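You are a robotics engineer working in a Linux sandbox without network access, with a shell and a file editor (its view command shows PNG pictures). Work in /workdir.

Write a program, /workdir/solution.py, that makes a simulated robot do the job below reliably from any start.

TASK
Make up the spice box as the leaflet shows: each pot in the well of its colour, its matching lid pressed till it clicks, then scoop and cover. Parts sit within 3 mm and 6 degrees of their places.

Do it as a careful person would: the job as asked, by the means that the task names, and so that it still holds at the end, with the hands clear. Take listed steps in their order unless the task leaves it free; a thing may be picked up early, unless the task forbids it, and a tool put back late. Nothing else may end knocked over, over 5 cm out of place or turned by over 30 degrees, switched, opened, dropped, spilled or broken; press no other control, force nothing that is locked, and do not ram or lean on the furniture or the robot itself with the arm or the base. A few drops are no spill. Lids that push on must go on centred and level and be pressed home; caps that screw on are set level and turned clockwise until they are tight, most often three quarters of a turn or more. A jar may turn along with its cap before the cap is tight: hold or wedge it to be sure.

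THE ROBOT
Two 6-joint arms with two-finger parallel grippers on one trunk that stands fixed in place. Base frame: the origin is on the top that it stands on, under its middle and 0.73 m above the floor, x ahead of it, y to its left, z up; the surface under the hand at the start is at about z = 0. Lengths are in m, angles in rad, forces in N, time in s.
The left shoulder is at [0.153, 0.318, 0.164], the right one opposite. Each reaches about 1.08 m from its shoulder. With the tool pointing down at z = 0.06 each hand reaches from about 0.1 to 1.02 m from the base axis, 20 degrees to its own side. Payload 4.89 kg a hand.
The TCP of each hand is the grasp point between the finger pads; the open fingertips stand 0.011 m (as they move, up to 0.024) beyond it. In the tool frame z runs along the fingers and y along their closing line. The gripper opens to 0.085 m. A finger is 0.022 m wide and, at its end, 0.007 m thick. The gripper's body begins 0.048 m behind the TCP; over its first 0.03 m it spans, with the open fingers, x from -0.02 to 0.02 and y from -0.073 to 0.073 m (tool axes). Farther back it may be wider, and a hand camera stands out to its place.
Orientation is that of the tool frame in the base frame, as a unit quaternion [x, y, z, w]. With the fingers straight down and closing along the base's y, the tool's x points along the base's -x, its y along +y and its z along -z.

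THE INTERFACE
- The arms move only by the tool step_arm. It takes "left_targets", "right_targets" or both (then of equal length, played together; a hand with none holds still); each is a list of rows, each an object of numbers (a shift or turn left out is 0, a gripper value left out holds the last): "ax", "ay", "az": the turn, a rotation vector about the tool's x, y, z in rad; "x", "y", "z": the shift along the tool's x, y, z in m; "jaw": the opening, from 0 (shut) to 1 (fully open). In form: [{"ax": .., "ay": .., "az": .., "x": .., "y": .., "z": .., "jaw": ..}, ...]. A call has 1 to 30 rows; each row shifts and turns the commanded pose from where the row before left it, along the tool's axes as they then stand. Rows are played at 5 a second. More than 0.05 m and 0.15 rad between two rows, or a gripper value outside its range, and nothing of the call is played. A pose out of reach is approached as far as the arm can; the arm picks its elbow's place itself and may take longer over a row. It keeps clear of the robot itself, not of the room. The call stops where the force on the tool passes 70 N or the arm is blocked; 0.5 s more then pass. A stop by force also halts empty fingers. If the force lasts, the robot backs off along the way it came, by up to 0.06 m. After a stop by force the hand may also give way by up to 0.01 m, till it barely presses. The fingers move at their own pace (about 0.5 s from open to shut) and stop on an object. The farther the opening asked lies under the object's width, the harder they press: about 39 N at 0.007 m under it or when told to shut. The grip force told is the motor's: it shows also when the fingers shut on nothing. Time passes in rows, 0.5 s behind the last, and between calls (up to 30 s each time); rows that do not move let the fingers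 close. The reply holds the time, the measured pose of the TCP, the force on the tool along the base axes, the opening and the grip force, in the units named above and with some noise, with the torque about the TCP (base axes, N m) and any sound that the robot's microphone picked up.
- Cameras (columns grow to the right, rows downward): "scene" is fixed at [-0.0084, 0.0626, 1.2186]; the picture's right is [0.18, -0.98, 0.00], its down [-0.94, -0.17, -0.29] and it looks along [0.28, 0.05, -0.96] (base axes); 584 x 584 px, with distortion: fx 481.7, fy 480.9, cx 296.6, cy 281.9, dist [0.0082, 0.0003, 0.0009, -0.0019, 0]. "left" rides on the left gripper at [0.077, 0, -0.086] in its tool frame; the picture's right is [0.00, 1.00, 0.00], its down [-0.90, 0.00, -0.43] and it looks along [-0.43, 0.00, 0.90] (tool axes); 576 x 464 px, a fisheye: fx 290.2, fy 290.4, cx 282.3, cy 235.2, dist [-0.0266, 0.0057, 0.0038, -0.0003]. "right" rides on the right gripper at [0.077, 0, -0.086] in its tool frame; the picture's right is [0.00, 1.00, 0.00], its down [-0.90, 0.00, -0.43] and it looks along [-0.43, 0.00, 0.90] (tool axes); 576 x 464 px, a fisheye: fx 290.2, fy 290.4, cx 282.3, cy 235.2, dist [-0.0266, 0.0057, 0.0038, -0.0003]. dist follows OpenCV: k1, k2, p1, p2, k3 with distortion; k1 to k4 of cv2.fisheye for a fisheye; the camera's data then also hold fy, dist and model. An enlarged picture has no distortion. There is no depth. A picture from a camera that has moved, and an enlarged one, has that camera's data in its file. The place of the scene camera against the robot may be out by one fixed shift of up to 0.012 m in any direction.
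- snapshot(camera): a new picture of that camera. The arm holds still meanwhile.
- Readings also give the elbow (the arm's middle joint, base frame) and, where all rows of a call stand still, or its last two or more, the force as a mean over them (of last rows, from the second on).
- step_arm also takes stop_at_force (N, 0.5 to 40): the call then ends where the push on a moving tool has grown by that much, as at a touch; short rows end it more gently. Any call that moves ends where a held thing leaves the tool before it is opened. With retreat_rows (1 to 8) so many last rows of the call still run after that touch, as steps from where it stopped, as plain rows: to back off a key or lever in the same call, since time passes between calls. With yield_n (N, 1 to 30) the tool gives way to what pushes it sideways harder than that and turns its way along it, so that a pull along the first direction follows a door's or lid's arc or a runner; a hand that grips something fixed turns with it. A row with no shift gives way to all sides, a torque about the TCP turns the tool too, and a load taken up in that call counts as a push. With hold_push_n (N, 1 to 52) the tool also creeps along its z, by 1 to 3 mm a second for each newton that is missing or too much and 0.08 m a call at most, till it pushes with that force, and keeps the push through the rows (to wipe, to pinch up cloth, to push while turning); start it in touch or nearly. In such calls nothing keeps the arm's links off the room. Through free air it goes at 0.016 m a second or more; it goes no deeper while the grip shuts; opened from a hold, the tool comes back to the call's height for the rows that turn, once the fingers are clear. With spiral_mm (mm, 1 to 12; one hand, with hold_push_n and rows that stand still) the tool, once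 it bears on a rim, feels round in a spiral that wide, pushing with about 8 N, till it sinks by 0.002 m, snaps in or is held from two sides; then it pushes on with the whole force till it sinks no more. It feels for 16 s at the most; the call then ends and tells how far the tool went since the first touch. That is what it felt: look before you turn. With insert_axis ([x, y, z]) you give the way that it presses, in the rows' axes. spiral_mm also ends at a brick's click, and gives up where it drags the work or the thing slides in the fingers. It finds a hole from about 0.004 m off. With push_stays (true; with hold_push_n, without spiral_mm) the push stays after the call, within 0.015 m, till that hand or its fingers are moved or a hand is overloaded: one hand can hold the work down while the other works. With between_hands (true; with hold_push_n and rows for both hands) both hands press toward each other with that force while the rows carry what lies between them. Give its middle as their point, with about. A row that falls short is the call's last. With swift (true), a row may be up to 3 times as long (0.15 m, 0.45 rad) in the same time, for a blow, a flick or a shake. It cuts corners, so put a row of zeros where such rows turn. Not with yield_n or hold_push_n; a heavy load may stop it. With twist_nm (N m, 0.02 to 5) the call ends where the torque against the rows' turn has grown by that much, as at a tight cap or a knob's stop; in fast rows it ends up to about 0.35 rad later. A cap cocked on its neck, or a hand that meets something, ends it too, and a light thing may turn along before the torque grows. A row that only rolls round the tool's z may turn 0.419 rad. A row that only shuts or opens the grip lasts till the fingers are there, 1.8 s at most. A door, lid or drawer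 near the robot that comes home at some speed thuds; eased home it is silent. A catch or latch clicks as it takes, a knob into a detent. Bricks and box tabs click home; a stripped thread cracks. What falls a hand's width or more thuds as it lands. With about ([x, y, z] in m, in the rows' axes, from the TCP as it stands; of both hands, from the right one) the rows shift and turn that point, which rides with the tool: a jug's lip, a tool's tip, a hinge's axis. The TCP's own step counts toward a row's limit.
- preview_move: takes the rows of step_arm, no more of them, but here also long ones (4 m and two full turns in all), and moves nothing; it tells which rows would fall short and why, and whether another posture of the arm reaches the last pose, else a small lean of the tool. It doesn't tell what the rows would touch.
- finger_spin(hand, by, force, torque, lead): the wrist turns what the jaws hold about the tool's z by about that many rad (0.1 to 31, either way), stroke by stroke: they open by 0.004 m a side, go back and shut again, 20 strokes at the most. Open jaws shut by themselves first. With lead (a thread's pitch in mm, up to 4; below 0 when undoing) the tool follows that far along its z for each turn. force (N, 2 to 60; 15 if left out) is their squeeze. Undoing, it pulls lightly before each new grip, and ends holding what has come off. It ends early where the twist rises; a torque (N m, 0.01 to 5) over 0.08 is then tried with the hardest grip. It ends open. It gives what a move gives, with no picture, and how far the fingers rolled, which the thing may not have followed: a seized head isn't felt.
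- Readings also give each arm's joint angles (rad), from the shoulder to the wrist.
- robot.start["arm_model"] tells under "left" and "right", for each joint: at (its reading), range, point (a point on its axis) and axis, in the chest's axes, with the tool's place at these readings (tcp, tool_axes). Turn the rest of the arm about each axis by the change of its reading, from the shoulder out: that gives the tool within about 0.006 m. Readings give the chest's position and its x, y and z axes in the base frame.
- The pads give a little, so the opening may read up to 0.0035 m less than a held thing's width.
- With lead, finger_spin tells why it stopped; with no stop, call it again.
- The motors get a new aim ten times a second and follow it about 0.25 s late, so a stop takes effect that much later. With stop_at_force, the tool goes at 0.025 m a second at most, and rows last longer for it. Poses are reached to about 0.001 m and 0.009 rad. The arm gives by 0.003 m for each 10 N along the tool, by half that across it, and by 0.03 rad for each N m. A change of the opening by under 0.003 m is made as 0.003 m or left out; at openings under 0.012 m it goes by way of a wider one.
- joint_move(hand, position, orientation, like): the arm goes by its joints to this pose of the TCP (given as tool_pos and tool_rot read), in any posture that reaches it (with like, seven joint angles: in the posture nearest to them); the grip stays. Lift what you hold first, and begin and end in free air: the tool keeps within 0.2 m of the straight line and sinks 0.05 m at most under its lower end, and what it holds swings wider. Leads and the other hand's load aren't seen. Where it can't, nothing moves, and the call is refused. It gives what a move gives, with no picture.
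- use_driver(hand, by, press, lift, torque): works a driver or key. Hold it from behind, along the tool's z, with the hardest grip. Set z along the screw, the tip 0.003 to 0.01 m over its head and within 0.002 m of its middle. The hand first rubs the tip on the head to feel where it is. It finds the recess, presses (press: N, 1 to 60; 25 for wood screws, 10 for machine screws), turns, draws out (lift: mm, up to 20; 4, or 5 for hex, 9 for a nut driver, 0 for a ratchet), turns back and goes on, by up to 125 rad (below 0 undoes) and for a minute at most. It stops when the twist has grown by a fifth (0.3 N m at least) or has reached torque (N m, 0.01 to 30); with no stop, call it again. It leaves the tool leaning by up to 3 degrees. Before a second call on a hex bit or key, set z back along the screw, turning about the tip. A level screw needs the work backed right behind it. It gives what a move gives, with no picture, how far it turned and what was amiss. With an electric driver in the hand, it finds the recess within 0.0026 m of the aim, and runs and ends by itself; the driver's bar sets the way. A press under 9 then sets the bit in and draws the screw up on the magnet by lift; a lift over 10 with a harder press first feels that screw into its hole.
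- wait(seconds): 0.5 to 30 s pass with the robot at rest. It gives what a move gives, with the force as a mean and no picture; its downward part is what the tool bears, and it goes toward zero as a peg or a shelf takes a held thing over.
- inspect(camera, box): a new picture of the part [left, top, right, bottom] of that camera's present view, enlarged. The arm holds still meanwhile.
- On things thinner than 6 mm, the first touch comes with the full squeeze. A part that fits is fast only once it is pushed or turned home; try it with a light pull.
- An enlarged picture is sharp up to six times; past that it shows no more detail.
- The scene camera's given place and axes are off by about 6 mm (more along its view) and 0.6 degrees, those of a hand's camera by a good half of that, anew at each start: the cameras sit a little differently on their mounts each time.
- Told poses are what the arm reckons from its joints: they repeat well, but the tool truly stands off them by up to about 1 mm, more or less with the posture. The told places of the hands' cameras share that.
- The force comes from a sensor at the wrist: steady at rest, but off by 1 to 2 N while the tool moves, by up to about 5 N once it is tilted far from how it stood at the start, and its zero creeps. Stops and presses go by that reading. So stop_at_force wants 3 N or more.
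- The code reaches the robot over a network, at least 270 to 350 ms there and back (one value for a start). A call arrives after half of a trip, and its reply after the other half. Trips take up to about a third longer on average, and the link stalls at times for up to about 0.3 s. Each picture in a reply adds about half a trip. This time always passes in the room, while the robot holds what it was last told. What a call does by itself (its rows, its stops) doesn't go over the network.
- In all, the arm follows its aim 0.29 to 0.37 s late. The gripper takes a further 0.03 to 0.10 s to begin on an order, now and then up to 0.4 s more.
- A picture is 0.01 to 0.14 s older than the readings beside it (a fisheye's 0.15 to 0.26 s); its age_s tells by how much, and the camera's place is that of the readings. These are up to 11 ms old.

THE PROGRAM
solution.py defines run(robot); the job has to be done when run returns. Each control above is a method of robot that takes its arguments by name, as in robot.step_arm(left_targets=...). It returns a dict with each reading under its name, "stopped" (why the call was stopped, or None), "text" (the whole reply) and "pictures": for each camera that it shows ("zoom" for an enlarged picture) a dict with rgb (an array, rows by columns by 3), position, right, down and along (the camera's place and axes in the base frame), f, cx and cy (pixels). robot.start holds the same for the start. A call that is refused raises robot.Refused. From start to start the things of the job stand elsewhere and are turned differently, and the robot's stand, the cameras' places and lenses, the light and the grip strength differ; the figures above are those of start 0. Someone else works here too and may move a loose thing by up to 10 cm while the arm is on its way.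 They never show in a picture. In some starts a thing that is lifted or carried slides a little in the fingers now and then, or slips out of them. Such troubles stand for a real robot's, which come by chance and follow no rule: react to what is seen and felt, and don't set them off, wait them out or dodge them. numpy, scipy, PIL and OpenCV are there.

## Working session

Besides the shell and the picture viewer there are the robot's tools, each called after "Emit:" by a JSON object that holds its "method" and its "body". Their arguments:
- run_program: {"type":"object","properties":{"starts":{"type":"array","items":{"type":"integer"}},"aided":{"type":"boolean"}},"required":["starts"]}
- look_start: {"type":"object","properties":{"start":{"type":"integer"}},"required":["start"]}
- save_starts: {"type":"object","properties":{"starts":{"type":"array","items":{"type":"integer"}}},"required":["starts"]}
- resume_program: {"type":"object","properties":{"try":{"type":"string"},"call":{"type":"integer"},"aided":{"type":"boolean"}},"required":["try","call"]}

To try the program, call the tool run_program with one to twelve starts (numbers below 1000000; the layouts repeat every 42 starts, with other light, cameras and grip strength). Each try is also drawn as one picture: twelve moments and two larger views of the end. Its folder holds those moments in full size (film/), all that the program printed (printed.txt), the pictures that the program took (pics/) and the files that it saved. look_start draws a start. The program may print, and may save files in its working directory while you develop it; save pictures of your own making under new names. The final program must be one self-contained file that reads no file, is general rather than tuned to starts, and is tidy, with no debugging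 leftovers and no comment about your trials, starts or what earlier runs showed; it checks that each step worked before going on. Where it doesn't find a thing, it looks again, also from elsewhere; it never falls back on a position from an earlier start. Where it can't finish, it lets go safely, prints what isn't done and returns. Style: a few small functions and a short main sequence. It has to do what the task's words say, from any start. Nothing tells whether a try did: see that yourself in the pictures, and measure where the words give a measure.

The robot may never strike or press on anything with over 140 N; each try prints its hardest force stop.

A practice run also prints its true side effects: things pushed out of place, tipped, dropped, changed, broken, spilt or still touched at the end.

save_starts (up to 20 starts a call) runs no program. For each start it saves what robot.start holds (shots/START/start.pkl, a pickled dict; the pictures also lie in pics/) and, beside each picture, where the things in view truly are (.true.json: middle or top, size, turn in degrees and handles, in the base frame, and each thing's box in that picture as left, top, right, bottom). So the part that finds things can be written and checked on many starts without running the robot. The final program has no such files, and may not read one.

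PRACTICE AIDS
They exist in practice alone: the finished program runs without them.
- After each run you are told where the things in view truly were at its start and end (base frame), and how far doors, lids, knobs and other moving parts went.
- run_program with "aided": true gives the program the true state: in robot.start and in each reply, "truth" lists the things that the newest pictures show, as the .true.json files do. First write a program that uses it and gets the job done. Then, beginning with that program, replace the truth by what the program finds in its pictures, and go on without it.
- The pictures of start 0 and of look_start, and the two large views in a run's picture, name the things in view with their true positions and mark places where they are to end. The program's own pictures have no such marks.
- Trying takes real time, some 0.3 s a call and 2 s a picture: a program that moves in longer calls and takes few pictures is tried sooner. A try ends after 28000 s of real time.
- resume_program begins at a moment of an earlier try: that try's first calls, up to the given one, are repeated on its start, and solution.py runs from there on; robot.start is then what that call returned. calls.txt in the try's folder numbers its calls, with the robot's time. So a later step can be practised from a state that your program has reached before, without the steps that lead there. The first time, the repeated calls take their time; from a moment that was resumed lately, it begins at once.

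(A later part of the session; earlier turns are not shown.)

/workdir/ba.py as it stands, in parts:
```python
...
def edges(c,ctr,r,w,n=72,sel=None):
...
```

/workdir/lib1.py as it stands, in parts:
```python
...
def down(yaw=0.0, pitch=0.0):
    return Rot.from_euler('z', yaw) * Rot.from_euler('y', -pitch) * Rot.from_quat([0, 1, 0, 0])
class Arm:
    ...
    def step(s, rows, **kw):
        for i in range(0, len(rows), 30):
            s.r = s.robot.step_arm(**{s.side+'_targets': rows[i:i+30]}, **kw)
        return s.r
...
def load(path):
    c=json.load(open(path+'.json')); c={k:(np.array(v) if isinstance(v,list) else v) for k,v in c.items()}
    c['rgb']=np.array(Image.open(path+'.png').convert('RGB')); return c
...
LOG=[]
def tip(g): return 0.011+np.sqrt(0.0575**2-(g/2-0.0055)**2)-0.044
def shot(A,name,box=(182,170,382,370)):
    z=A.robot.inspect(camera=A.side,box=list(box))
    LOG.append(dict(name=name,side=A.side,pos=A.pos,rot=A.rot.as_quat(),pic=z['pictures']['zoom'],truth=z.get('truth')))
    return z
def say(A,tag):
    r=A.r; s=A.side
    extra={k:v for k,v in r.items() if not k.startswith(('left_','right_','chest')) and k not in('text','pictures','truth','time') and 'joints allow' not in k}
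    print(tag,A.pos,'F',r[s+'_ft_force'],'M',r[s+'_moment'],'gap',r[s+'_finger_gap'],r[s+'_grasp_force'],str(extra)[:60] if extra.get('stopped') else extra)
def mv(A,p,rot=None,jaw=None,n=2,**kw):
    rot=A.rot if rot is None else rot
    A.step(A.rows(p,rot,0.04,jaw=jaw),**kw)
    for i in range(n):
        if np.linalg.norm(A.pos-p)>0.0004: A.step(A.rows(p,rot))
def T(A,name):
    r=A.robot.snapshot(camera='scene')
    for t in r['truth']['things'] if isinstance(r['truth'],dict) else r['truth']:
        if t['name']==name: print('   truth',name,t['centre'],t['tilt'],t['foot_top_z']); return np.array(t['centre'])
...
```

View /workdir/v/a.png

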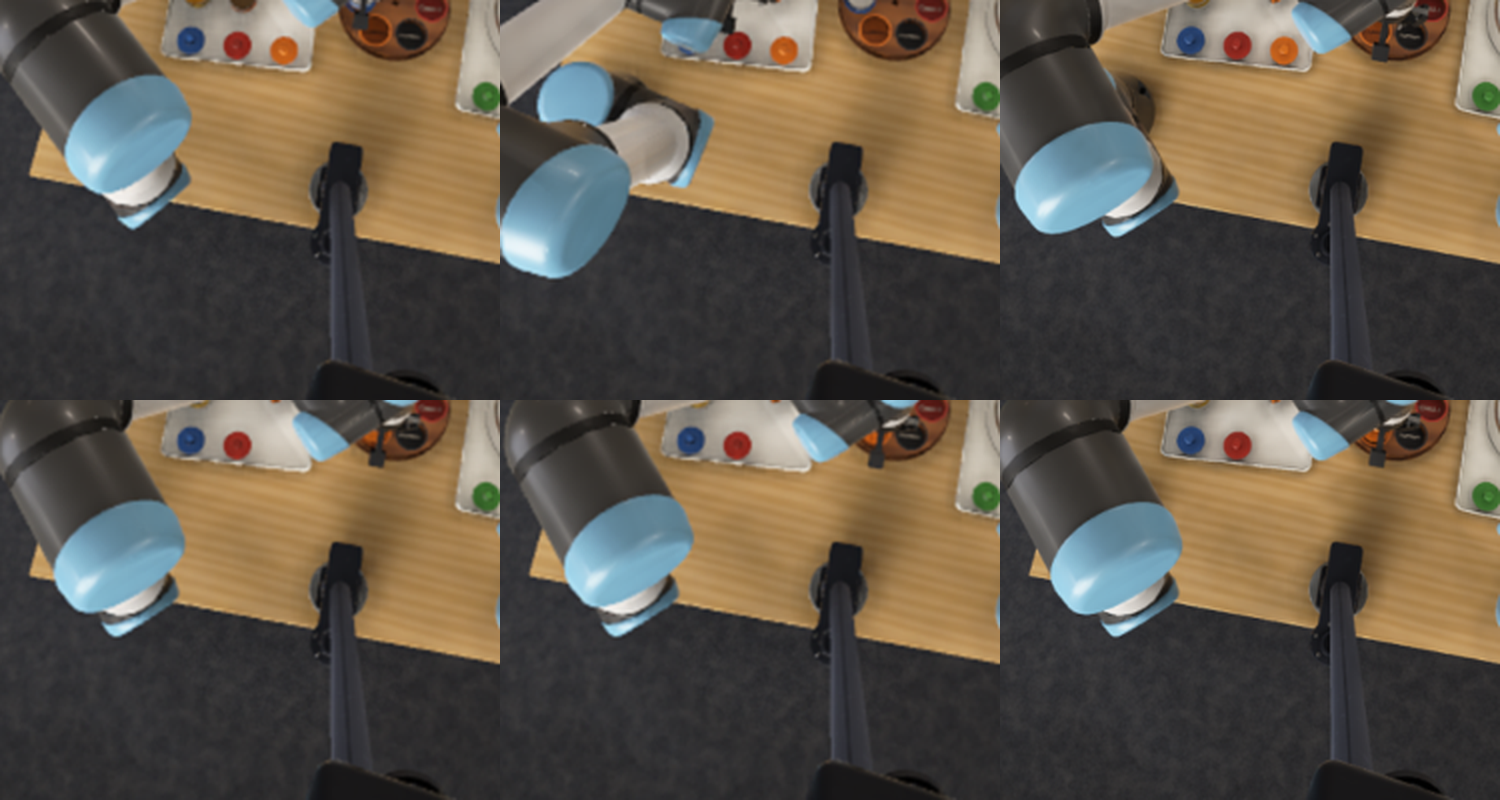

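```bash
cd /workdir; cp lib1.py solution.py; cat >> solution.py <<'E'
def run(robot):
    L, R = Arm(robot,'left'), Arm(robot,'right')
    say(L,'resume'); T(L,'cumin pot'); shot(L,'a',(132,120,432,420))
    p=[0.3058,0.2298]
    mv(L,[*p,0.030+tip(0.052)],down()); say(L,'at'); T(L,'cumin pot')
    L.step([{'jaw':0.042/0.085}]); say(L,'grip'); T(L,'cumin pot'); shot(L,'b',(132,120,432,420))
    mv(L,[*p,0.11],down(),n=0); say(L,'lift'); T(L,'cumin pot'); shot(L,'c',(132,120,432,420))
    mv(L,[0.29,-0.023,0.11],down(),n=0); say(L,'carried'); print(L.r['stopped']); T(L,'cumin pot'); shot(L,'d',(132,120,432,420))
    pickle.dump(LOG,open('log.pkl','wb'))
E
```

```text
(no output)
```

Emit:
{"method": "resume_program", "body": {"try": "007_start0", "call": 17, "aided": true}}

```text
start 0: the program ran to its end; ended at 46 s after 15 calls; force stops 0; side effects: none; picture: runs/008_start0/film.png
truly, at the start (base frame, m): spice box base middle [0.35, -0.052, 0.013], turned -87.0 degrees; chilli pot middle [0.391, 0.235, 0.024], turned -86.0 degrees; turmeric pot middle [0.301, 0.317, 0.024], turned -86.0 degrees; mint pot middle [0.397, 0.149, 0.024], turned -86.0 degrees; salt pot middle [0.312, 0.143, 0.024], turned -86.0 degrees; cumin pot middle [0.306, 0.23, 0.024], turned -86.0 degrees; pepper pot middle [0.385, 0.322, 0.024], turned -86.0 degrees; spice scoop middle [0.466, 0.24, 0.034], turned -86.0 degrees; spice box cover middle [0.366, -0.334, 0.05], turned -92.0 degrees; chilli lid middle [0.22, 0.224, 0.016], turned -86.0 degrees; turmeric lid middle [0.201, -0.415, 0.016], turned -92.0 degrees; mint lid middle [0.207, -0.241, 0.016], turned -92.0 degrees; salt lid middle [0.215, 0.311, 0.016], turned -86.0 degrees; cumin lid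 middle [0.226, 0.137, 0.016], turned -86.0 degrees; pepper lid middle [0.204, -0.328, 0.016], turned -92.0 degrees; spice box leaflet middle [0.634, -0.05, 0.133], turned -90.0 degrees
truly, at the end (base frame, m): spice box base middle [0.35, -0.052, 0.013], turned -87.0 degrees; chilli pot middle [0.391, 0.235, 0.024], turned -86.0 degrees; turmeric pot middle [0.301, 0.317, 0.024], turned -86.0 degrees; mint pot middle [0.397, 0.149, 0.024], turned -86.0 degrees; salt pot middle [0.346, 0.014, 0.028], turned -86.0 degrees; cumin pot middle [0.34, 0.172, 0.03], turned -149.0 degrees; pepper pot middle [0.385, 0.322, 0.024], turned -86.0 degrees; spice scoop middle [0.466, 0.24, 0.034], turned -86.0 degrees; spice box cover middle [0.366, -0.334, 0.05], turned -92.0 degrees; chilli lid middle [0.22, 0.224, 0.016], turned -86.0 degrees; turmeric lid middle [0.201, -0.415, 0.016], turned -92.0 degrees; mint lid middle [0.207, -0.241, 0.016], turned -92.0 degrees; salt lid middle [0.215, 0.311, 0.016], turned -86.0 degrees; cumin lid middle [0.226, 0.137, 0.016], turned -86.0 degrees; pepper lid middle [0.204, -0.328, 0.016], turned -92.0 degrees; spice pot tray middle [0.341, 0.232, 0.01], turned -86.0 degrees
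resume [0.3046 0.2293 0.1204] F [0.2, 0.2, 0.2] M [-0.03, 0.02, 0.02] gap 0.0684 0.0 {'stopped': None, 'arm_model': {'left': {'at': [-0.73566, -0.06842, 0.0, 1.5968, 1.52873, 1.57062, -0.73705], 'range': [[-2.96706, 2.96706], [-1.65806, 1.95477], [0.0, 0.0], [0.03491, 2.86234], [-1.15192, 4.76475], [-2.96706, 2.96706], [-3.05433, 3.05433]], 'point': [[0.06, 0.42, 0.0], [0.1526, 0.3177, 0.0], [0.1526, 0.3177, 0.0], [0.0431, 0.3953, 0.424], [0.3335, 0.6581, 0.4407], [0.4187, 0.564, 0.4407], [0.4929, 0.6311, 0.3407]], 'axis': [[0.0, 0.0, -1.0], [-0.6711, 0.7414, 0.0], [0.0, 0.0, 0.0], [-0.6711, 0.7414, 0.0], [0.6711, -0.7414, 0.0], [0.7414, 0.6711, 0.0003], [-0.0003, -0.0001, 1.0]], 'slides': [False, False, False, False, False, False, False], 'tcp': [0.493, 0.6311, 0.1987], 'tool_axes': [[-1.0, 0.0014, -0.0003], [0.0014, 1.0, 0.0001], [0.0003, 0.0001, -1.0]]}, 'right': {'at': [0.55048, 0.19181, 0.0, 1.23377, 1.42593, 1.57045, 0.551], 'range': [[-2.96706, 2.96706], [-1.65806, 1.95477], [0.0, 0.0], [0.03491, 2.86234], [-1.15192, 4.76475], [-2.96706, 2.96706], [-3.05433, 3.05433]], 'point': [[0.06, -0.42, 0.0], [-0.0122, -0.3024, 0.0], [-0.0122, -0.3024, 0.0], [0.1254, -0.3717, 0.4172], [0.4559, -0.1687, 0.474], [0.3895, -0.0605, 0.474], [0.4747, -0.0081, 0.374]], 'axis': [[0.0, 0.0, 1.0], [-0.5231, 0.8522, 0.0], [0.0, 0.0, 0.0], [-0.5231, 0.8522, 0.0], [0.5231, -0.8522, 0.0], [-0.8522, -0.5231, -0.0004], [0.0001, 0.0005, -1.0]], 'slides': [False, False, False, False, False, False, False], 'tcp': [0.4748, -0.0081, 0.232], 'tool_axes': [[-1.0, 0.0005, -0.0001], [0.0005, 1.0, 0.0005], [0.0001, 0.0005, -1.0]]}}}
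   truth cumin pot [0.306, 0.23, 0.024] 0 [0.004, 0.044]
at [0.306  0.2298 0.051 ] F [1.1, 0.7, 0.3] M [-0.12, 0.17, 0.0] gap 0.0684 0.0 {'stopped': None}
   truth cumin pot [0.34, 0.172, 0.03] 90 [-0.003, 0.063]
grip [0.306  0.2298 0.051 ] F [0.6, 0.3, 0.4] M [-0.05, 0.1, -0.01] gap 0.0423 0.0 {'stopped': None}
   truth cumin pot [0.34, 0.172, 0.03] 90 [-0.003, 0.063]
lift [0.3052 0.2299 0.1093] F [0.8, 0.5, -0.1] M [-0.08, 0.12, 0.0] gap 0.0423 0.2 {'stopped': None}
   truth cumin pot [0.34, 0.172, 0.03] 90 [-0.003, 0.063]
carried [ 0.29   -0.023   0.1094] F [0.6, 0.8, 0.4] M [-0.12, 0.1, 0.0] gap 0.0423 0.2 {'stopped': None}
None
   truth cumin pot [0.34, 0.172, 0.03] 90 [-0.003, 0.063]
```

```bash
cd /workdir; cat > ml.py <<'E'
import pickle,sys
from PIL import Image
L=pickle.load(open(sys.argv[1],'rb')); cols=int(sys.argv[2]); s=int(sys.argv[3]); ids=[int(x) for x in sys.argv[4:]] or range(len(L))
W=Image.new('RGB',(s*cols,s*((len(ids)+cols-1)//cols)))
for k,i in enumerate(ids): 
    im=Image.fromarray(L[i]['pic']['rgb']); im.thumbnail((s,s)); W.paste(im,(s*(k%cols),s*(k//cols)))
W.save('v/a.png')
E
python3 ml.py runs/008_start0/log.pkl 3 480 0 1 2; cat runs/008_start0/calls.txt | tr '\n' ';'; python3 -c "
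import pickle
L=pickle.load(open('/workdir/runs/008_start0/log.pkl','rb'))
print([t for t in L[2]['truth'] if 'cumin pot' in t['name']] if isinstance(L[2]['truth'],list) else L[2]['truth'])"
```

```text
1 3.5 s step_arm;2 7.3 s step_arm;3 9.0 s step_arm;4 10.4 s step_arm;5 11.7 s step_arm;6 13.0 s step_arm;7 14.4 s step_arm;8 15.9 s step_arm;9 17.7 s step_arm;10 19.0 s step_arm;11 20.2 s step_arm;12 23.7 s step_arm;13 25.4 s step_arm;14 26.8 s step_arm;15 28.2 s step_arm;16 28.6 s snapshot;17 31.1 s step_arm;18 31.4 s snapshot;19 32.1 s inspect;20 33.8 s step_arm;21 35.0 s step_arm;22 36.3 s step_arm;23 36.7 s snapshot;24 38.3 s step_arm;25 38.7 s snapshot;26 39.3 s inspect;27 40.9 s step_arm;28 41.3 s snapshot;29 41.9 s inspect;30 44.6 s step_arm;31 45.0 s snapshot;32 45.6 s inspect;[{'name': 'cumin pot', 'centre': [0.34, 0.172, 0.03], 'size': [0.052, 0.052, 0.04], 'yaw': -149.0, 'tilt': 90, 'foot_top_z': [-0.003, 0.063]}]
```

View /workdir/v/a.png

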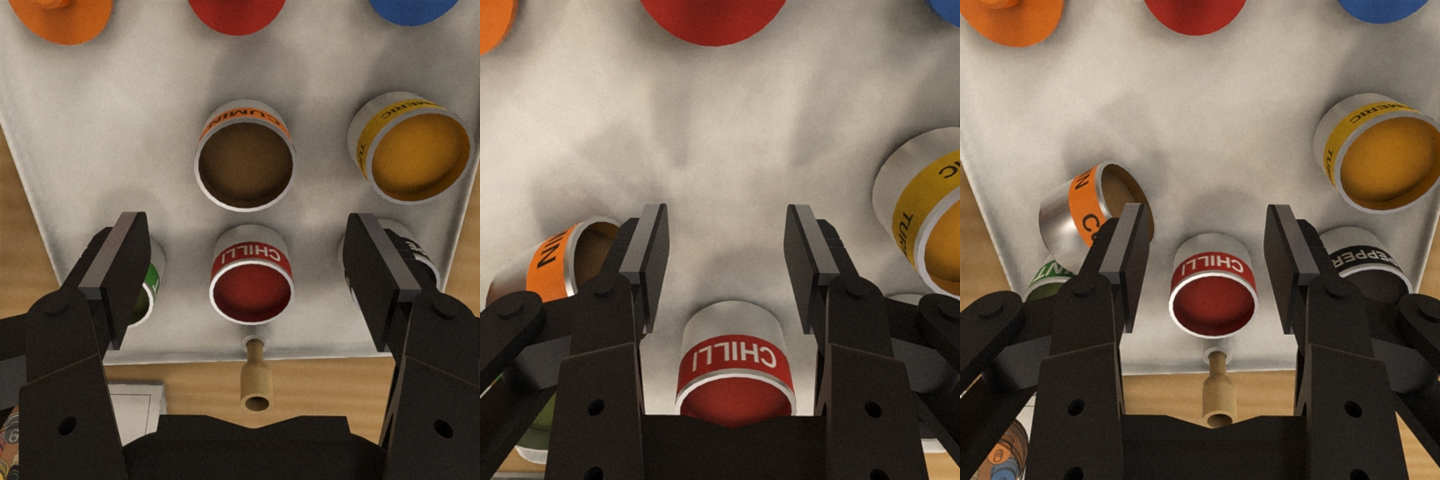

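```bash
cd /workdir; sed -i "s/k not in('text','pictures','truth','time')/k not in('text','pictures','truth','time','arm_model')/" lib1.py; cp lib1.py solution.py; cat >> solution.py <<'E'
def run(robot):
    L, R = Arm(robot,'left'), Arm(robot,'right')
    p=[0.3058,0.2298]
    for z in (0.11,0.10,0.09,0.08):
        mv(L,[*p,z],down(),n=0); say(L,'at %.1f'%L.r['time']); T(L,'cumin pot'); T(L,'cumin pot')
    shot(L,'d',(132,120,432,420))
    pickle.dump(LOG,open('log.pkl','wb'))
E
```

```text
(no output)
```

Emit:
{"method": "resume_program", "body": {"try": "007_start0", "call": 17, "aided": true}}

```text
start 0: the program ran to its end; ended at 42 s after 13 calls; force stops 0; side effects: none; picture: runs/009_start0/film.png
truly, at the start (base frame, m): spice box base middle [0.35, -0.052, 0.013], turned -87.0 degrees; chilli pot middle [0.391, 0.235, 0.024], turned -86.0 degrees; turmeric pot middle [0.301, 0.317, 0.024], turned -86.0 degrees; mint pot middle [0.397, 0.149, 0.024], turned -86.0 degrees; salt pot middle [0.312, 0.143, 0.024], turned -86.0 degrees; cumin pot middle [0.306, 0.23, 0.024], turned -86.0 degrees; pepper pot middle [0.385, 0.322, 0.024], turned -86.0 degrees; spice scoop middle [0.466, 0.24, 0.034], turned -86.0 degrees; spice box cover middle [0.366, -0.334, 0.05], turned -92.0 degrees; chilli lid middle [0.22, 0.224, 0.016], turned -86.0 degrees; turmeric lid middle [0.201, -0.415, 0.016], turned -92.0 degrees; mint lid middle [0.207, -0.241, 0.016], turned -92.0 degrees; salt lid middle [0.215, 0.311, 0.016], turned -86.0 degrees; cumin lid middle [0.226, 0.137, 0.016], turned -86.0 degrees; pepper lid middle [0.204, -0.328, 0.016], turned -92.0 degrees; spice box leaflet middle [0.634, -0.05, 0.133], turned -90.0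 degrees
truly, at the end (base frame, m): spice box base middle [0.35, -0.052, 0.013], turned -87.0 degrees; chilli pot middle [0.391, 0.235, 0.024], turned -86.0 degrees; turmeric pot middle [0.301, 0.317, 0.024], turned -86.0 degrees; mint pot middle [0.397, 0.149, 0.024], turned -86.0 degrees; salt pot middle [0.346, 0.014, 0.028], turned -86.0 degrees; cumin pot middle [0.333, 0.165, 0.024], turned -87.0 degrees; pepper pot middle [0.385, 0.322, 0.024], turned -86.0 degrees; spice scoop middle [0.466, 0.24, 0.034], turned -86.0 degrees; spice box cover middle [0.366, -0.334, 0.05], turned -92.0 degrees; chilli lid middle [0.22, 0.224, 0.016], turned -86.0 degrees; turmeric lid middle [0.201, -0.415, 0.016], turned -92.0 degrees; mint lid middle [0.207, -0.241, 0.016], turned -92.0 degrees; salt lid middle [0.215, 0.311, 0.016], turned -86.0 degrees; cumin lid middle [0.226, 0.137, 0.016], turned -86.0 degrees; pepper lid middle [0.204, -0.328, 0.016], turned -92.0 degrees; spice pot tray middle [0.341, 0.232, 0.01], turned -86.0 degrees
at 32.3 [0.3056 0.2307 0.1103] F [0.5, 0.3, 0.3] M [-0.06, 0.09, 0.0] gap 0.0684 0.1 {'stopped': None}
   truth cumin pot [0.333, 0.165, 0.024] 0 [0.004, 0.044]
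   truth cumin pot [0.333, 0.165, 0.024] 0 [0.004, 0.044]
at 34.8 [0.3059 0.2294 0.0997] F [0.3, 0.6, 0.1] M [-0.09, 0.07, 0.02] gap 0.0684 0.1 {'stopped': None}
   truth cumin pot [0.333, 0.165, 0.024] 0 [0.004, 0.044]
   truth cumin pot [0.333, 0.165, 0.024] 0 [0.004, 0.044]
at 37.1 [0.3057 0.2304 0.0902] F [0.8, 0.6, 0.2] M [-0.08, 0.12, 0.01] gap 0.0684 0.0 {'stopped': None}
   truth cumin pot [0.333, 0.165, 0.024] 0 [0.004, 0.044]
   truth cumin pot [0.333, 0.165, 0.024] 0 [0.004, 0.044]
at 39.5 [0.306  0.2295 0.0798] F [1.1, 0.8, 0.1] M [-0.12, 0.16, 0.01] gap 0.0684 0.1 {'stopped': None}
   truth cumin pot [0.333, 0.165, 0.024] 0 [0.004, 0.044]
   truth cumin pot [0.333, 0.165, 0.024] 0 [0.004, 0.044]
```

```bash
cd /workdir; mkdir -p src; cat > src/a_vision.py <<'E'
"""Make up the spice box: six pots, their lids, the scoop and the cover, in the leaflet's order.

Every part is round, so each is found by matching its circles to the edges in an enlarged hand
camera picture. Both cameras are first calibrated on the rings of the box's base.
"""
from dataclasses import dataclass
from itertools import product

import cv2
import numpy as np
from scipy.optimize import least_squares, minimize
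from scipy.spatial.transform import Rotation as Rot

MM = 0.001
X, Y, UP = np.eye(3)
LEVEL = Rot.identity()


def unit(v):
    return v / np.linalg.norm(v, axis=-1, keepdims=True)


def heading(angle):
    return np.stack([np.cos(angle), np.sin(angle), np.zeros_like(angle)], -1)


def circle(radius, height, side=False, centre=(0, 0, 0), count=40):
    """Rows of point, tangent and outward normal (zero unless the circle lies on a side wall)."""
    out = heading(np.linspace(0, 2 * np.pi, count, endpoint=False))
    return np.stack([centre + (out * radius + UP * height) * MM, np.cross(UP, out), out * side], 1)


def fingertip(gap):
    """How far the fingertips stand beyond the TCP at this opening."""
    return np.sqrt(0.0575 ** 2 - (gap / 2 - 0.0055) ** 2) - 0.033


def finger_boxes(gap):
    """Corners of the boxes that make up the two fingers, in the tool frame."""
    tip, pad = fingertip(gap), gap / 2
    boxes = [(0.0115, (pad, pad + 0.008), (tip - 0.038, tip)),
             (0.0140, (pad + 0.005, pad + 0.016), (tip - 0.040, tip - 0.013)),
             (0.0200, (pad + 0.002, pad + 0.030), (-0.048, tip - 0.034)),
             (0.0200, (0.0, 0.073), (-0.060, -0.045))]
    return np.array([list(product((-x, x), np.multiply(y, s), z)) for x, y, z in boxes for s in (1, -1)])


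class View:
    """An enlarged picture of a hand camera, with its corrected pose and its edges."""

    def __init__(self, picture, mount, fingers):
        self.rgb, self.f = picture["rgb"], picture["f"]
        self.centre = np.array([picture["cx"], picture["cy"]])
        self.told = (np.array(picture["position"]),
                     Rot.from_matrix(np.transpose([picture[k] for k in ("right", "down", "along")])))
        self.origin, self.axes = self.pose(mount)
        self.open = np.ones(self.rgb.shape[:2], np.float32)
        for box in fingers:
            cv2.fillConvexPoly(self.open, cv2.convexHull(self.pixels(box).round().astype(np.int32)), 0)
        self.edges = self.find_edges()
        self.blurred = {}

    def pose(self, mount):
        origin, rot = self.told
        return origin + rot.apply(mount[:3]), (rot * Rot.from_rotvec(mount[3:])).as_matrix()

    def pixels(self, points):
        q = (points - self.origin) @ self.axes
        return self.f * q[..., :2] / np.maximum(q[..., 2:], MM) + self.centre

    def find_edges(self):
        """Thin edges as (cos, sin) of twice their direction, so that polarity does not count."""
        image = cv2.GaussianBlur(np.sqrt(self.rgb.astype(np.float32) + 10), (0, 0), 1.2)
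        gx, gy = cv2.Sobel(image, -1, 1, 0), cv2.Sobel(image, -1, 0, 1)
        twice = np.arctan2((2 * gx * gy).sum(2), (gx * gx - gy * gy).sum(2))
        size = np.sqrt((gx * gx + gy * gy).sum(2))
        nx, ny = np.cos(twice / 2), np.sin(twice / 2)
        v, u = np.indices(size.shape, np.float32)
        ridge = np.all([size >= cv2.remap(size, u + s * nx, v + s * ny, cv2.INTER_LINEAR) for s in (1, -1)], 0)
        weight = ridge * self.open * np.clip(size / np.median(size) / 2 - 1, 0, 1) * np.maximum(abs(nx), abs(ny))
        return np.dstack([-weight * np.cos(twice), -weight * np.sin(twice)]).astype(np.float32)

    def sample(self, image, pixels):
        flat = pixels.reshape(-1, pixels.shape[-2], 2).astype(np.float32)
        return cv2.remap(image, flat, None, cv2.INTER_LINEAR).reshape(*pixels.shape[:-1], -1)

    def support(self, outline, places, rot, blur):
        """The share of the visible outline that lies on edges (to within blur), for each place."""
        places = np.atleast_2d(places)
        sigma = max(1.0, round(2 * blur * self.f / np.linalg.norm(places.mean(0) - self.origin)) / 2)
        if sigma not in self.blurred:
            field = cv2.GaussianBlur(self.edges, (0, 0), sigma) * (sigma * np.sqrt(2 * np.pi))
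            self.blurred[sigma] = np.dstack([field, self.open]).astype(np.float32)
        points, tangents, normals = np.moveaxis(outline @ rot.as_matrix().T, 1, 0)
        shares = []
        for chunk in np.array_split(places, len(places) // 2000 + 1):
            world = chunk[:, None] + points
            at = self.pixels(world)
            du, dv = np.moveaxis(unit(self.pixels(world + tangents * MM) - at + 1e-9), -1, 0)
            a, b, seen = np.moveaxis(self.sample(self.blurred[sigma], at), -1, 0)
            faces = ((self.origin - world) * normals).sum(-1) >= 0
            hit = faces * (a * (du * du - dv * dv) + b * 2 * du * dv)
            shares.append(hit.sum(1) / np.maximum((faces * seen).sum(1), 0.5 * faces.sum(1)))
        return np.concatenate(shares)

    def fit(self, outline, place, rot=LEVEL, shifts=(X, Y), turns=(), blurs=(1.5, 0.7, 0.3)):
        """Move the outline along the given shifts and turns until it lies best on the edges."""
        n = len(shifts)

        def moved(x):
            turn = x[n:] @ np.reshape(turns, (-1, 3))
            return place + x[:n] @ np.array(shifts) * MM, Rot.from_rotvec(turn * MM) * rot

        x = np.zeros(n + len(turns))
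        for blur in blurs:
            best = minimize(lambda x: 1e-4 * x @ x - self.support(outline, *moved(x), blur * MM)[0], x,
                            method="Nelder-Mead",
                            options=dict(initial_simplex=x + blur * np.eye(len(x) + 1, len(x)),
                                         xatol=0.05 * blur, fatol=1e-3))
            x = best.x
        return (*moved(x), self.support(outline, *moved(x), blurs[-1] * MM)[0])
E
cat > t1.py <<'E'
import pickle,sys,time
exec(open('src/a_vision.py').read())
from PIL import Image
m=pickle.load(open('cal0.pkl','rb'))['zoom'][0]
def mk(l,gap,m=m):
    R=Rot.from_quat(l['rot']); return View(l['pic'],m,l['pos']+finger_boxes(gap)@R.as_matrix().T)
def draw(v,ol=None,p=None,r=LEVEL):
    im=v.rgb.copy(); im[v.open==0]=im[v.open==0]//2+np.array([0,0,70],np.uint8)
    w=np.linalg.norm(v.edges,axis=2)[...,None]; im=(im*(1-w)+w*np.array([255,0,255])).astype(np.uint8)
    if ol is not None:
        for u in v.pixels(p+r.apply(ol[:,0])): cv2.circle(im,(int(round(u[0])),int(round(u[1]))),2,(0,255,255),-1)
    return im
if __name__=='__main__':
    L=pickle.load(open('runs/006_start0/log.pkl','rb'))
    t=time.time()
    o=[draw(mk(L[i],g)) for i,g in ((0,.068),(3,.052),(6,.0176),(10,.022),(11,.022))]+[draw(mk(L[12],.055,np.zeros(6)))]
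    print(time.time()-t)
    Image.fromarray(np.vstack([np.hstack(o[:3]),np.hstack(o[3:])])).save('v/a.png')
E
python3 t1.py
```

```text
0.4131309986114502
```

View /workdir/v/a.png

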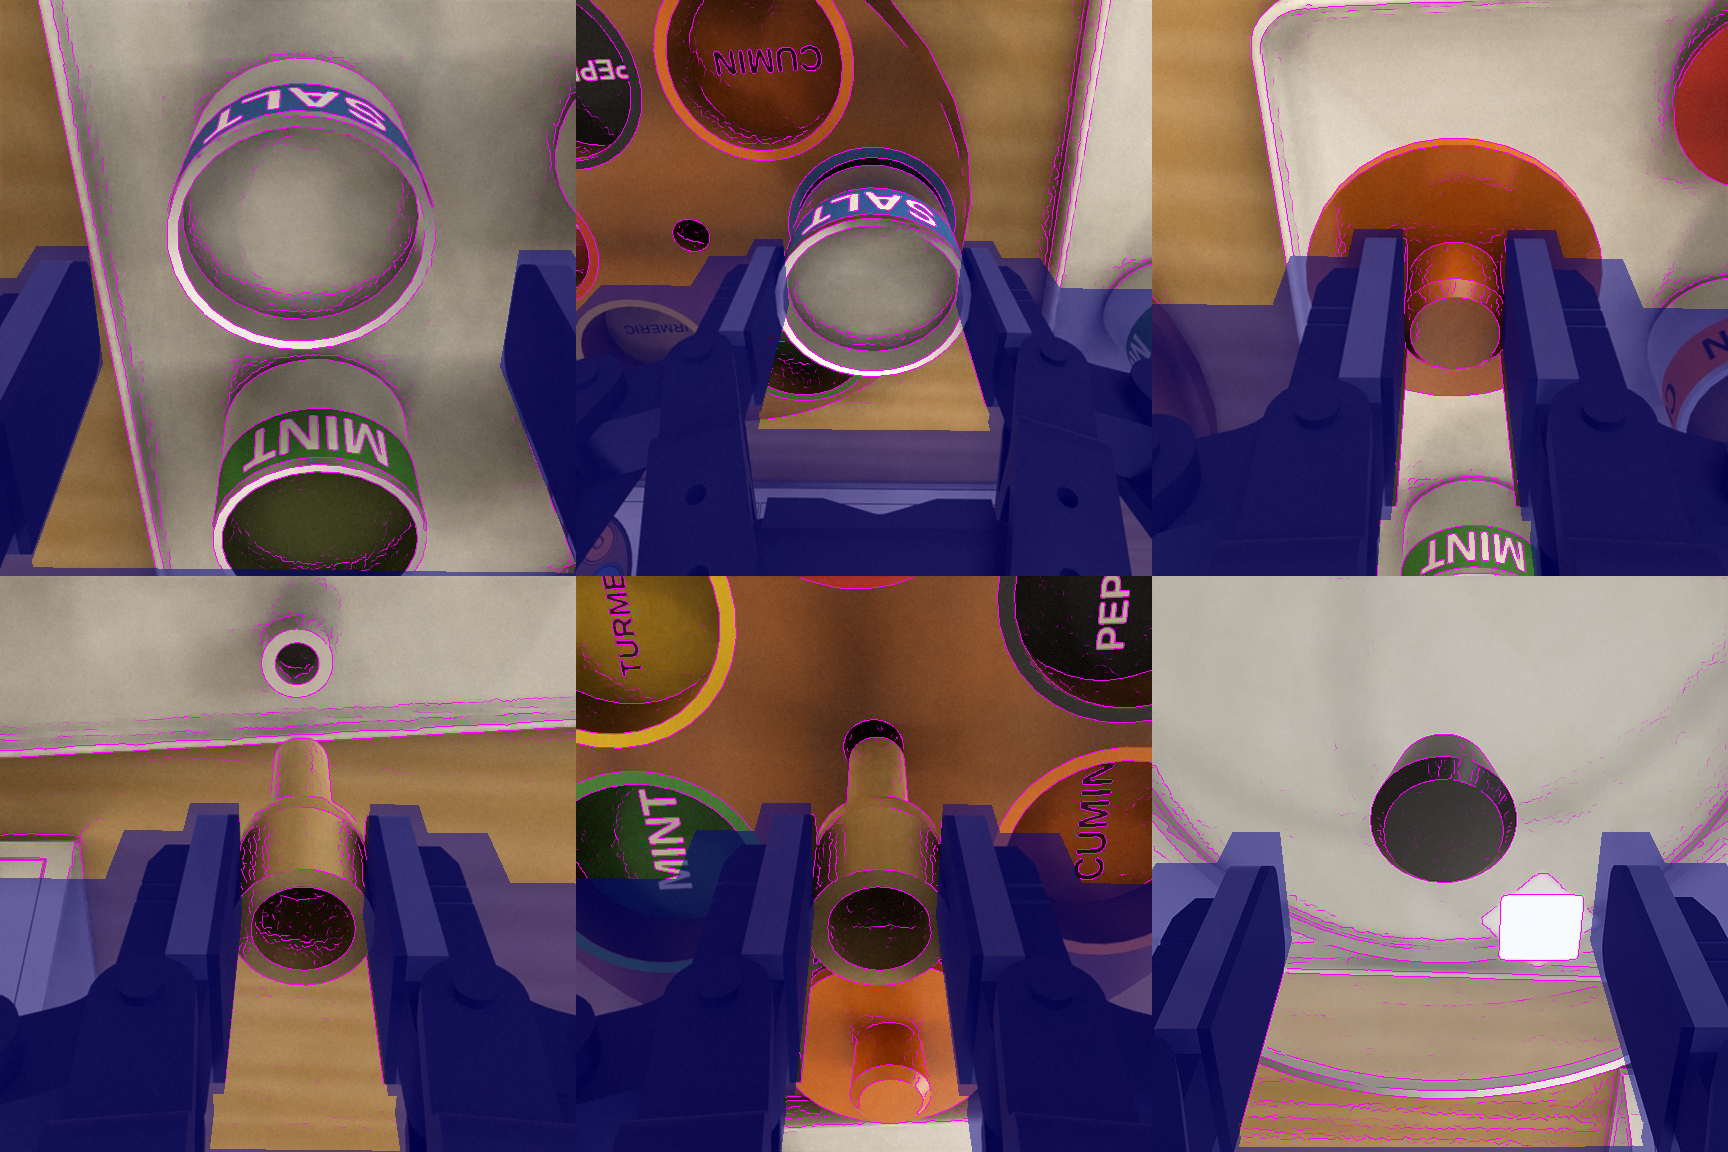

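```bash
cd /workdir; sed -i 's/ \* np.maximum(abs(nx), abs(ny))//' src/a_vision.py; cat > t2.py <<'E'
from t1 import *
from scipy.ndimage import maximum_filter
L=pickle.load(open('runs/005_start0/log.pkl','rb'))
def prof(name,vs,ax,rs,zs,top=9):
    for side in (False,True):
        H=np.array([np.mean([v.support(circle(r,0,side,count=60),np.array([[*ax,z*MM] for z in zs]),LEVEL,0.0002) for v in vs],0) for r in rs])
        pk=np.argwhere((H==maximum_filter(H,5))&(H>0.3)); pk=sorted(pk,key=lambda k:-H[tuple(k)])[:top]
        print(name,'side' if side else 'full',' '.join(f'({rs[i]:.1f},{zs[j]:.1f}):{H[i,j]:.2f}' for i,j in pk))
V=lambda ids:[mk(L[i],.085) for i in ids]
if __name__=='__main__':
  prof('pot',V([17,19,21]),[0.31168,0.14263],np.arange(22,27.5,.1),np.arange(2,46,.2))
  prof('lid',V([23,25,27]),[0.22591,0.137],np.arange(5,27.5,.1),np.arange(2,30,.2))
  prof('scoop',V([29,31,33]),[0.466,0.2398],np.arange(4,12,.1),np.arange(2,66,.2))
  prof('base',V([1,3,5,7,9,11,13,15]),[0.3497,-0.05298],np.arange(97,110,.2),np.arange(-2,28,.4))
  prof('hole',V([1,3,5,7,9,11,13,15]),[0.3497,-0.05298],np.arange(5,9,.1),np.arange(22,28,.2))
  a=np.radians(3.35)+np.pi/2
  prof('well',V([1,3,5,7,9,11,13,15]),[0.3497+0.0669*np.cos(a),-0.05298+0.0669*np.sin(a)],np.arange(25,32,.1),np.arange(4,28,.2))
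  # cover, with the right camera's mount fitted on the knob and rim
  from scipy.optimize import minimize
E
python3 t2.py
```

```text
pot full (25.9,44.2):0.90 (23.8,44.2):0.89 (26.2,42.4):0.70 (23.8,36.6):0.66 (26.1,26.2):0.60 (25.2,25.4):0.51 (26.4,40.4):0.51 (25.0,34.8):0.46 (24.9,28.0):0.44
pot side 
lid full (25.9,13.2):0.88 (9.0,26.4):0.82 (7.0,28.4):0.73 (26.2,10.8):0.55 (26.5,8.2):0.41 (26.7,7.0):0.41 (26.8,6.2):0.41 (7.7,12.8):0.40 (27.0,4.6):0.37
lid side 
scoop full (7.9,63.6):0.99 (11.0,63.6):0.81 (8.0,61.8):0.51 (11.1,61.8):0.46 (7.4,57.2):0.43 (8.4,38.2):0.42 (6.7,19.6):0.42 (11.3,58.8):0.42 (7.8,65.4):0.41
scoop side 
base full (100.8,26.0):0.77 (104.8,18.0):0.41 (106.4,8.4):0.33
base side 
hole full (6.7,26.0):0.93
hole side 
well full (30.4,26.2):0.95 (26.7,26.0):0.93 (26.8,8.0):0.56 (29.2,21.4):0.36 (25.2,18.2):0.30
well side <string>:103: RuntimeWarning: invalid value encountered in divide
```

```bash
cd /workdir; sed -i 's/np.maximum((faces \* seen).sum(1), 0.5 \* faces.sum(1)))/np.maximum((faces * seen).sum(1), 0.5 * faces.sum(1) + 1))/' src/a_vision.py; cat > t3.py <<'E'
from t2 import *
prof('pot',V([19,21]),[0.31168,0.14263],np.arange(24,27.5,.1),np.arange(2,46,.2))
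prof('lid',V([25,27]),[0.22591,0.137],np.arange(5,27.5,.1),np.arange(2,30,.2))
prof('scoop',V([31,33]),[0.466,0.2398],np.arange(4,12,.1),np.arange(2,66,.2))
L6=pickle.load(open('runs/006_start0/log.pkl','rb'))
for i in (10,11):
    l=L6[i]; v=mk(l,.0224); ol=np.vstack([circle(7.9,59.8),circle(11,59.8)])
    p,r,s=v.fit(ol,l['pos']-[0,0,0.066],shifts=(X,Y,UP)); print((p-l['pos'])*1000,s)
    vv=[v]; prof('held',vv,p[:2],np.arange(4,12,.1),np.arange(-2,45,.3)+p[2]*1000,14); print(p[2]*1000)
E
python3 t3.py | grep -v full
```

```text
pot side (26.1,42.2):1.05 (26.1,26.2):0.98 (25.9,44.2):0.95 (24.0,44.4):0.85 (25.9,7.2):0.78 (25.6,4.4):0.69 (26.5,6.8):0.54 (26.2,29.2):0.48 (24.7,25.0):0.44
lid side (8.9,26.2):0.87 (25.8,13.2):0.83 (25.7,9.8):0.82 (8.0,13.2):0.81 (6.9,28.2):0.78 (24.9,4.0):0.43 (22.4,2.0):0.42 (24.6,4.6):0.41 (23.1,6.6):0.41
scoop side (6.7,19.6):1.04 (7.9,63.6):1.00 (11.0,63.6):0.80 (6.3,20.6):0.68 (10.8,19.6):0.61 (10.9,41.4):0.59 (11.1,45.8):0.54 (5.4,35.2):0.51 (6.3,60.8):0.42
[  0.6941545   -0.20068977 -66.75994749] 0.9038553517712365
held side (5.5,84.0):0.61 (6.8,87.0):0.57 (11.2,125.4):0.52 (4.4,81.6):0.50 (9.7,118.5):0.45 (6.4,84.0):0.43 (10.3,120.6):0.43 (11.6,122.1):0.40 (8.3,115.5):0.37 (8.7,116.4):0.37
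83.64005250717612
[ -0.39461569   0.45402493 -66.43337115] 0.9145508962413532
held side (5.5,31.3):0.65 (11.0,67.9):0.63 (6.6,33.7):0.56 (11.2,72.4):0.42 (8.3,28.3):0.42 (10.7,71.2):0.41
30.266628852363258
```

```bash
cd /workdir; cat > src/b_hand.py <<'E'


class Trouble(Exception):
    """A step did not work and has to be tried afresh."""


def tool(yaw, lean=0.0):
    """Fingers down and the camera looking along yaw; lean tips the wrist over that way."""
    return Rot.from_euler("yz", [lean, yaw]) * Rot.from_quat([0, 1, 0, 0])


def row(start, start_rot, end, end_rot):
    values = [*start_rot.inv().apply(end - start), *(start_rot.inv() * end_rot).as_rotvec()]
    return dict(zip(("x", "y", "z", "ax", "ay", "az"), map(float, values)))


class Hand:
    """One arm with its gripper and camera."""

    def __init__(self, robot, side):
        self.robot, self.side = robot, side
        self.foot = np.array(robot.start["arm_model"][side]["point"][0]) * [1, 1, 0]
        self.read(robot.start)
        self.aim = self.rot
        self.mount = np.zeros(6)
        self.held = None
        lens = robot.start["pictures"][side]
        self.lens_at = self.rot.inv().apply(lens["position"] - self.pos)
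        self.lens_axes = self.rot.inv().apply([lens[k] for k in ("right", "down", "along")])
        self.lens = lens

    def read(self, reply):
        self.pos = np.array(reply[self.side + "_tool_pos"])
        self.rot = Rot.from_quat(reply[self.side + "_tool_rot"])
        self.gap = reply[self.side + "_finger_gap"]
        self.stopped, self.heard = reply["stopped"], reply.get("heard", "")

    def play(self, rows, **options):
        for first in range(0, len(rows), 30):
            self.read(self.robot.step_arm(**{self.side + "_targets": rows[first:first + 30]}, **options))
            if self.stopped:
                break
        if (self.aim.inv() * self.rot).magnitude() > 0.025:
            self.aim = self.rot
        if self.held and self.gap < self.held.kind.width - 0.006:
            raise Trouble(f"the {self.held} is not in the fingers")

    def move(self, pos, rot=None, gap=None):
        """Go straight to a pose through free air, starting and ending gently."""
        start, start_rot = self.pos, self.aim
        self.aim = self.aim if rot is None else rot
        turn = (start_rot.inv() * self.aim).as_rotvec()
        pace = 0.018 if self.held else 0.028
        count = int(max(np.linalg.norm(pos - start) / pace, np.linalg.norm(turn) / 0.085)) + 2
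        shares = (1 - np.cos(np.linspace(0, np.pi, count + 1))) / 2
        poses = [(start + (pos - start) * s, start_rot * Rot.from_rotvec(turn * s)) for s in shares]
        rows = [row(*a, *b) for a, b in zip(poses, poses[1:])]
        if gap is not None:
            rows[0]["jaw"] = gap / OPEN
        self.play(rows)
        if self.stopped or np.linalg.norm(self.pos - pos) > 0.008:
            raise Trouble(f"the {self.side} hand did not get through")

    def settle(self, target, point=(0, 0, 0)):
        """Nudge the tool until a point that rides with it stands over the target."""
        for _ in range(4):
            error = target - self.pos - self.rot.apply(point)
            if np.linalg.norm(error * [1, 1, 0.3]) < 0.35 * MM:
                break
            self.play([row(np.zeros(3), self.aim, 0.8 * error, self.aim)])

    def feel(self, shift, step=0.002, force=4.0):
        """Move straight and slowly; True if the way was free, False if something was touched."""
        count = int(np.linalg.norm(shift) / step) + 1
        self.play([row(np.zeros(3), self.aim, shift / count, self.aim)] * count, stop_at_force=force)
        return not self.stopped

    def jaw(self, gap):
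        self.play([{"jaw": gap / OPEN}])

    def can_follow(self, poses):
        poses = [(self.pos, self.aim), *poses]
        rows = [row(*a, *b) for a, b in zip(poses, poses[1:])]
        reply = self.robot.preview_move(**{self.side + "_targets": rows})
        return "fall short" not in reply["text"]

    def bearing(self, place):
        return np.arctan2(place[1] - self.foot[1], place[0] - self.foot[0])

    def facing(self, place, distance, rot):
        """Where the TCP must be for the camera to look at a place from this far off."""
        return place - rot.apply(self.lens_axes[2] * distance + self.lens_at)

    def look(self, place, radius):
        """An enlarged picture of what lies within the radius of a place."""
        ray = self.lens_axes @ (self.rot.inv().apply(place - self.pos) - self.lens_at)
        off_axis = np.arctan2(np.hypot(*ray[:2]), ray[2])
        middle = self.lens["f"] * off_axis * unit(ray[:2] + 1e-9) + [self.lens["cx"], self.lens["cy"]]
        half = min(self.lens["f"] * np.arctan(radius / np.linalg.norm(ray)), 150)
        middle = np.clip(middle, half, np.array(self.lens["rgb"].shape[1::-1]) - half)
        box = [int(v) for v in (*(middle - half), *(middle + half))]
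        picture = self.robot.inspect(camera=self.side, box=box)["pictures"]["zoom"]
        return View(picture, self.mount, self.pos + finger_boxes(self.gap) @ self.rot.as_matrix().T)
E
python3 - <<'E'
s=open('/workdir/src/a_vision.py').read()
s=s.replace("LEVEL = Rot.identity()\n","LEVEL = Rot.identity()\nOPEN = 0.085\n")
open('/workdir/src/a_vision.py','w').write(s)
E
cat > src/debug.py <<'E'


# ---- practice harness ----
import pickle as _pk, traceback as _tb
_LOG = []
_look = Hand.look
class _Rb:
    def __init__(s, r): s.r = r; s.start = r.start; s.truth = None; s.time = 0; s.n = 0
    def __getattr__(s, name):
        def call(**kw):
            out = getattr(s.r, name)(**kw); s.n += 1
            if out.get('pictures'): s.truth = out.get('truth')
            s.time = out.get('time', s.time)
            if out.get('heard'): print(f'    [{s.n}] heard', out['heard'])
            if out.get('stopped') and 'as much as was asked' not in out['stopped']: print(f'    [{s.n}] stopped', out['stopped'][:150])
            return out
        return call
def _look2(self, place, radius):
    v = _look(self, place, radius)
    pic = dict(rgb=cv2.imencode('.png', v.rgb)[1], f=v.f, cx=v.centre[0], cy=v.centre[1], position=v.told[0])
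    pic.update(zip(('right', 'down', 'along'), v.told[1].as_matrix().T))
    _LOG.append(dict(name=_tb.extract_stack()[-2].name, side=self.side, pos=self.pos, rot=self.rot.as_quat(), gap=self.gap, mount=self.mount.copy(),
                     pic=pic, truth=self.robot.truth, place=np.array(place), held=str(self.held), call=self.robot.n))
    return v
Hand.look = _look2
_run = run
def run(robot):
    try: _run(_Rb(robot))
    finally: _pk.dump(_LOG, open('log.pkl', 'wb'))
E
cat > src/x_survey.py <<'E'

def run(robot):
    L, R = Hand(robot,'left'), Hand(robot,'right')
    b=np.array([t['centre'] for t in robot.start['truth'] if t['name']=='spice box base'][0])+[0,0,0.013]
    R.move(np.array([0.36,-0.33,0.3]),tool(0),OPEN); R.look(np.array([0.31,-0.35,0.02]),0.25)
    L.move(np.array([0.38,0.24,0.28]),tool(0),OPEN); L.look(np.array([0.33,0.23,0.02]),0.25)
    for h,s,home in ((R,1,[0.36,-0.45,0.25]),(L,-1,[0.38,0.4,0.25])):
        if h is R: L.move(np.array([0.38,0.4,0.28]))
        for yaw,lean,d in ((0,0,0.36),(-45,0,0.2),(45,25,0.2),(135,0,0.2)):
            rot=tool(np.radians(s*yaw),np.radians(lean)); h.move(h.facing(b,d,rot),rot); h.look(b,0.11 if d<0.3 else 0.25)
        h.move(np.array([0.36,-0.15*s,0.25]),tool(s*0.7)); h.move(np.array(home),tool(0))
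    c=np.array([t['centre'] for t in robot.start['truth'] if t['name']=='spice box cover'][0])+[0,0,0.03]
    for yaw,lean,d in ((0,0,0.25),(90,-25,0.27)):
        rot=tool(np.radians(yaw),np.radians(lean)); R.move(R.facing(c,d,rot),rot); R.look(c,0.12); R.look(c,0.03)
E
cat src/a_vision.py src/b_hand.py src/x_survey.py src/debug.py > solution.py
```

```text
(no output)
```

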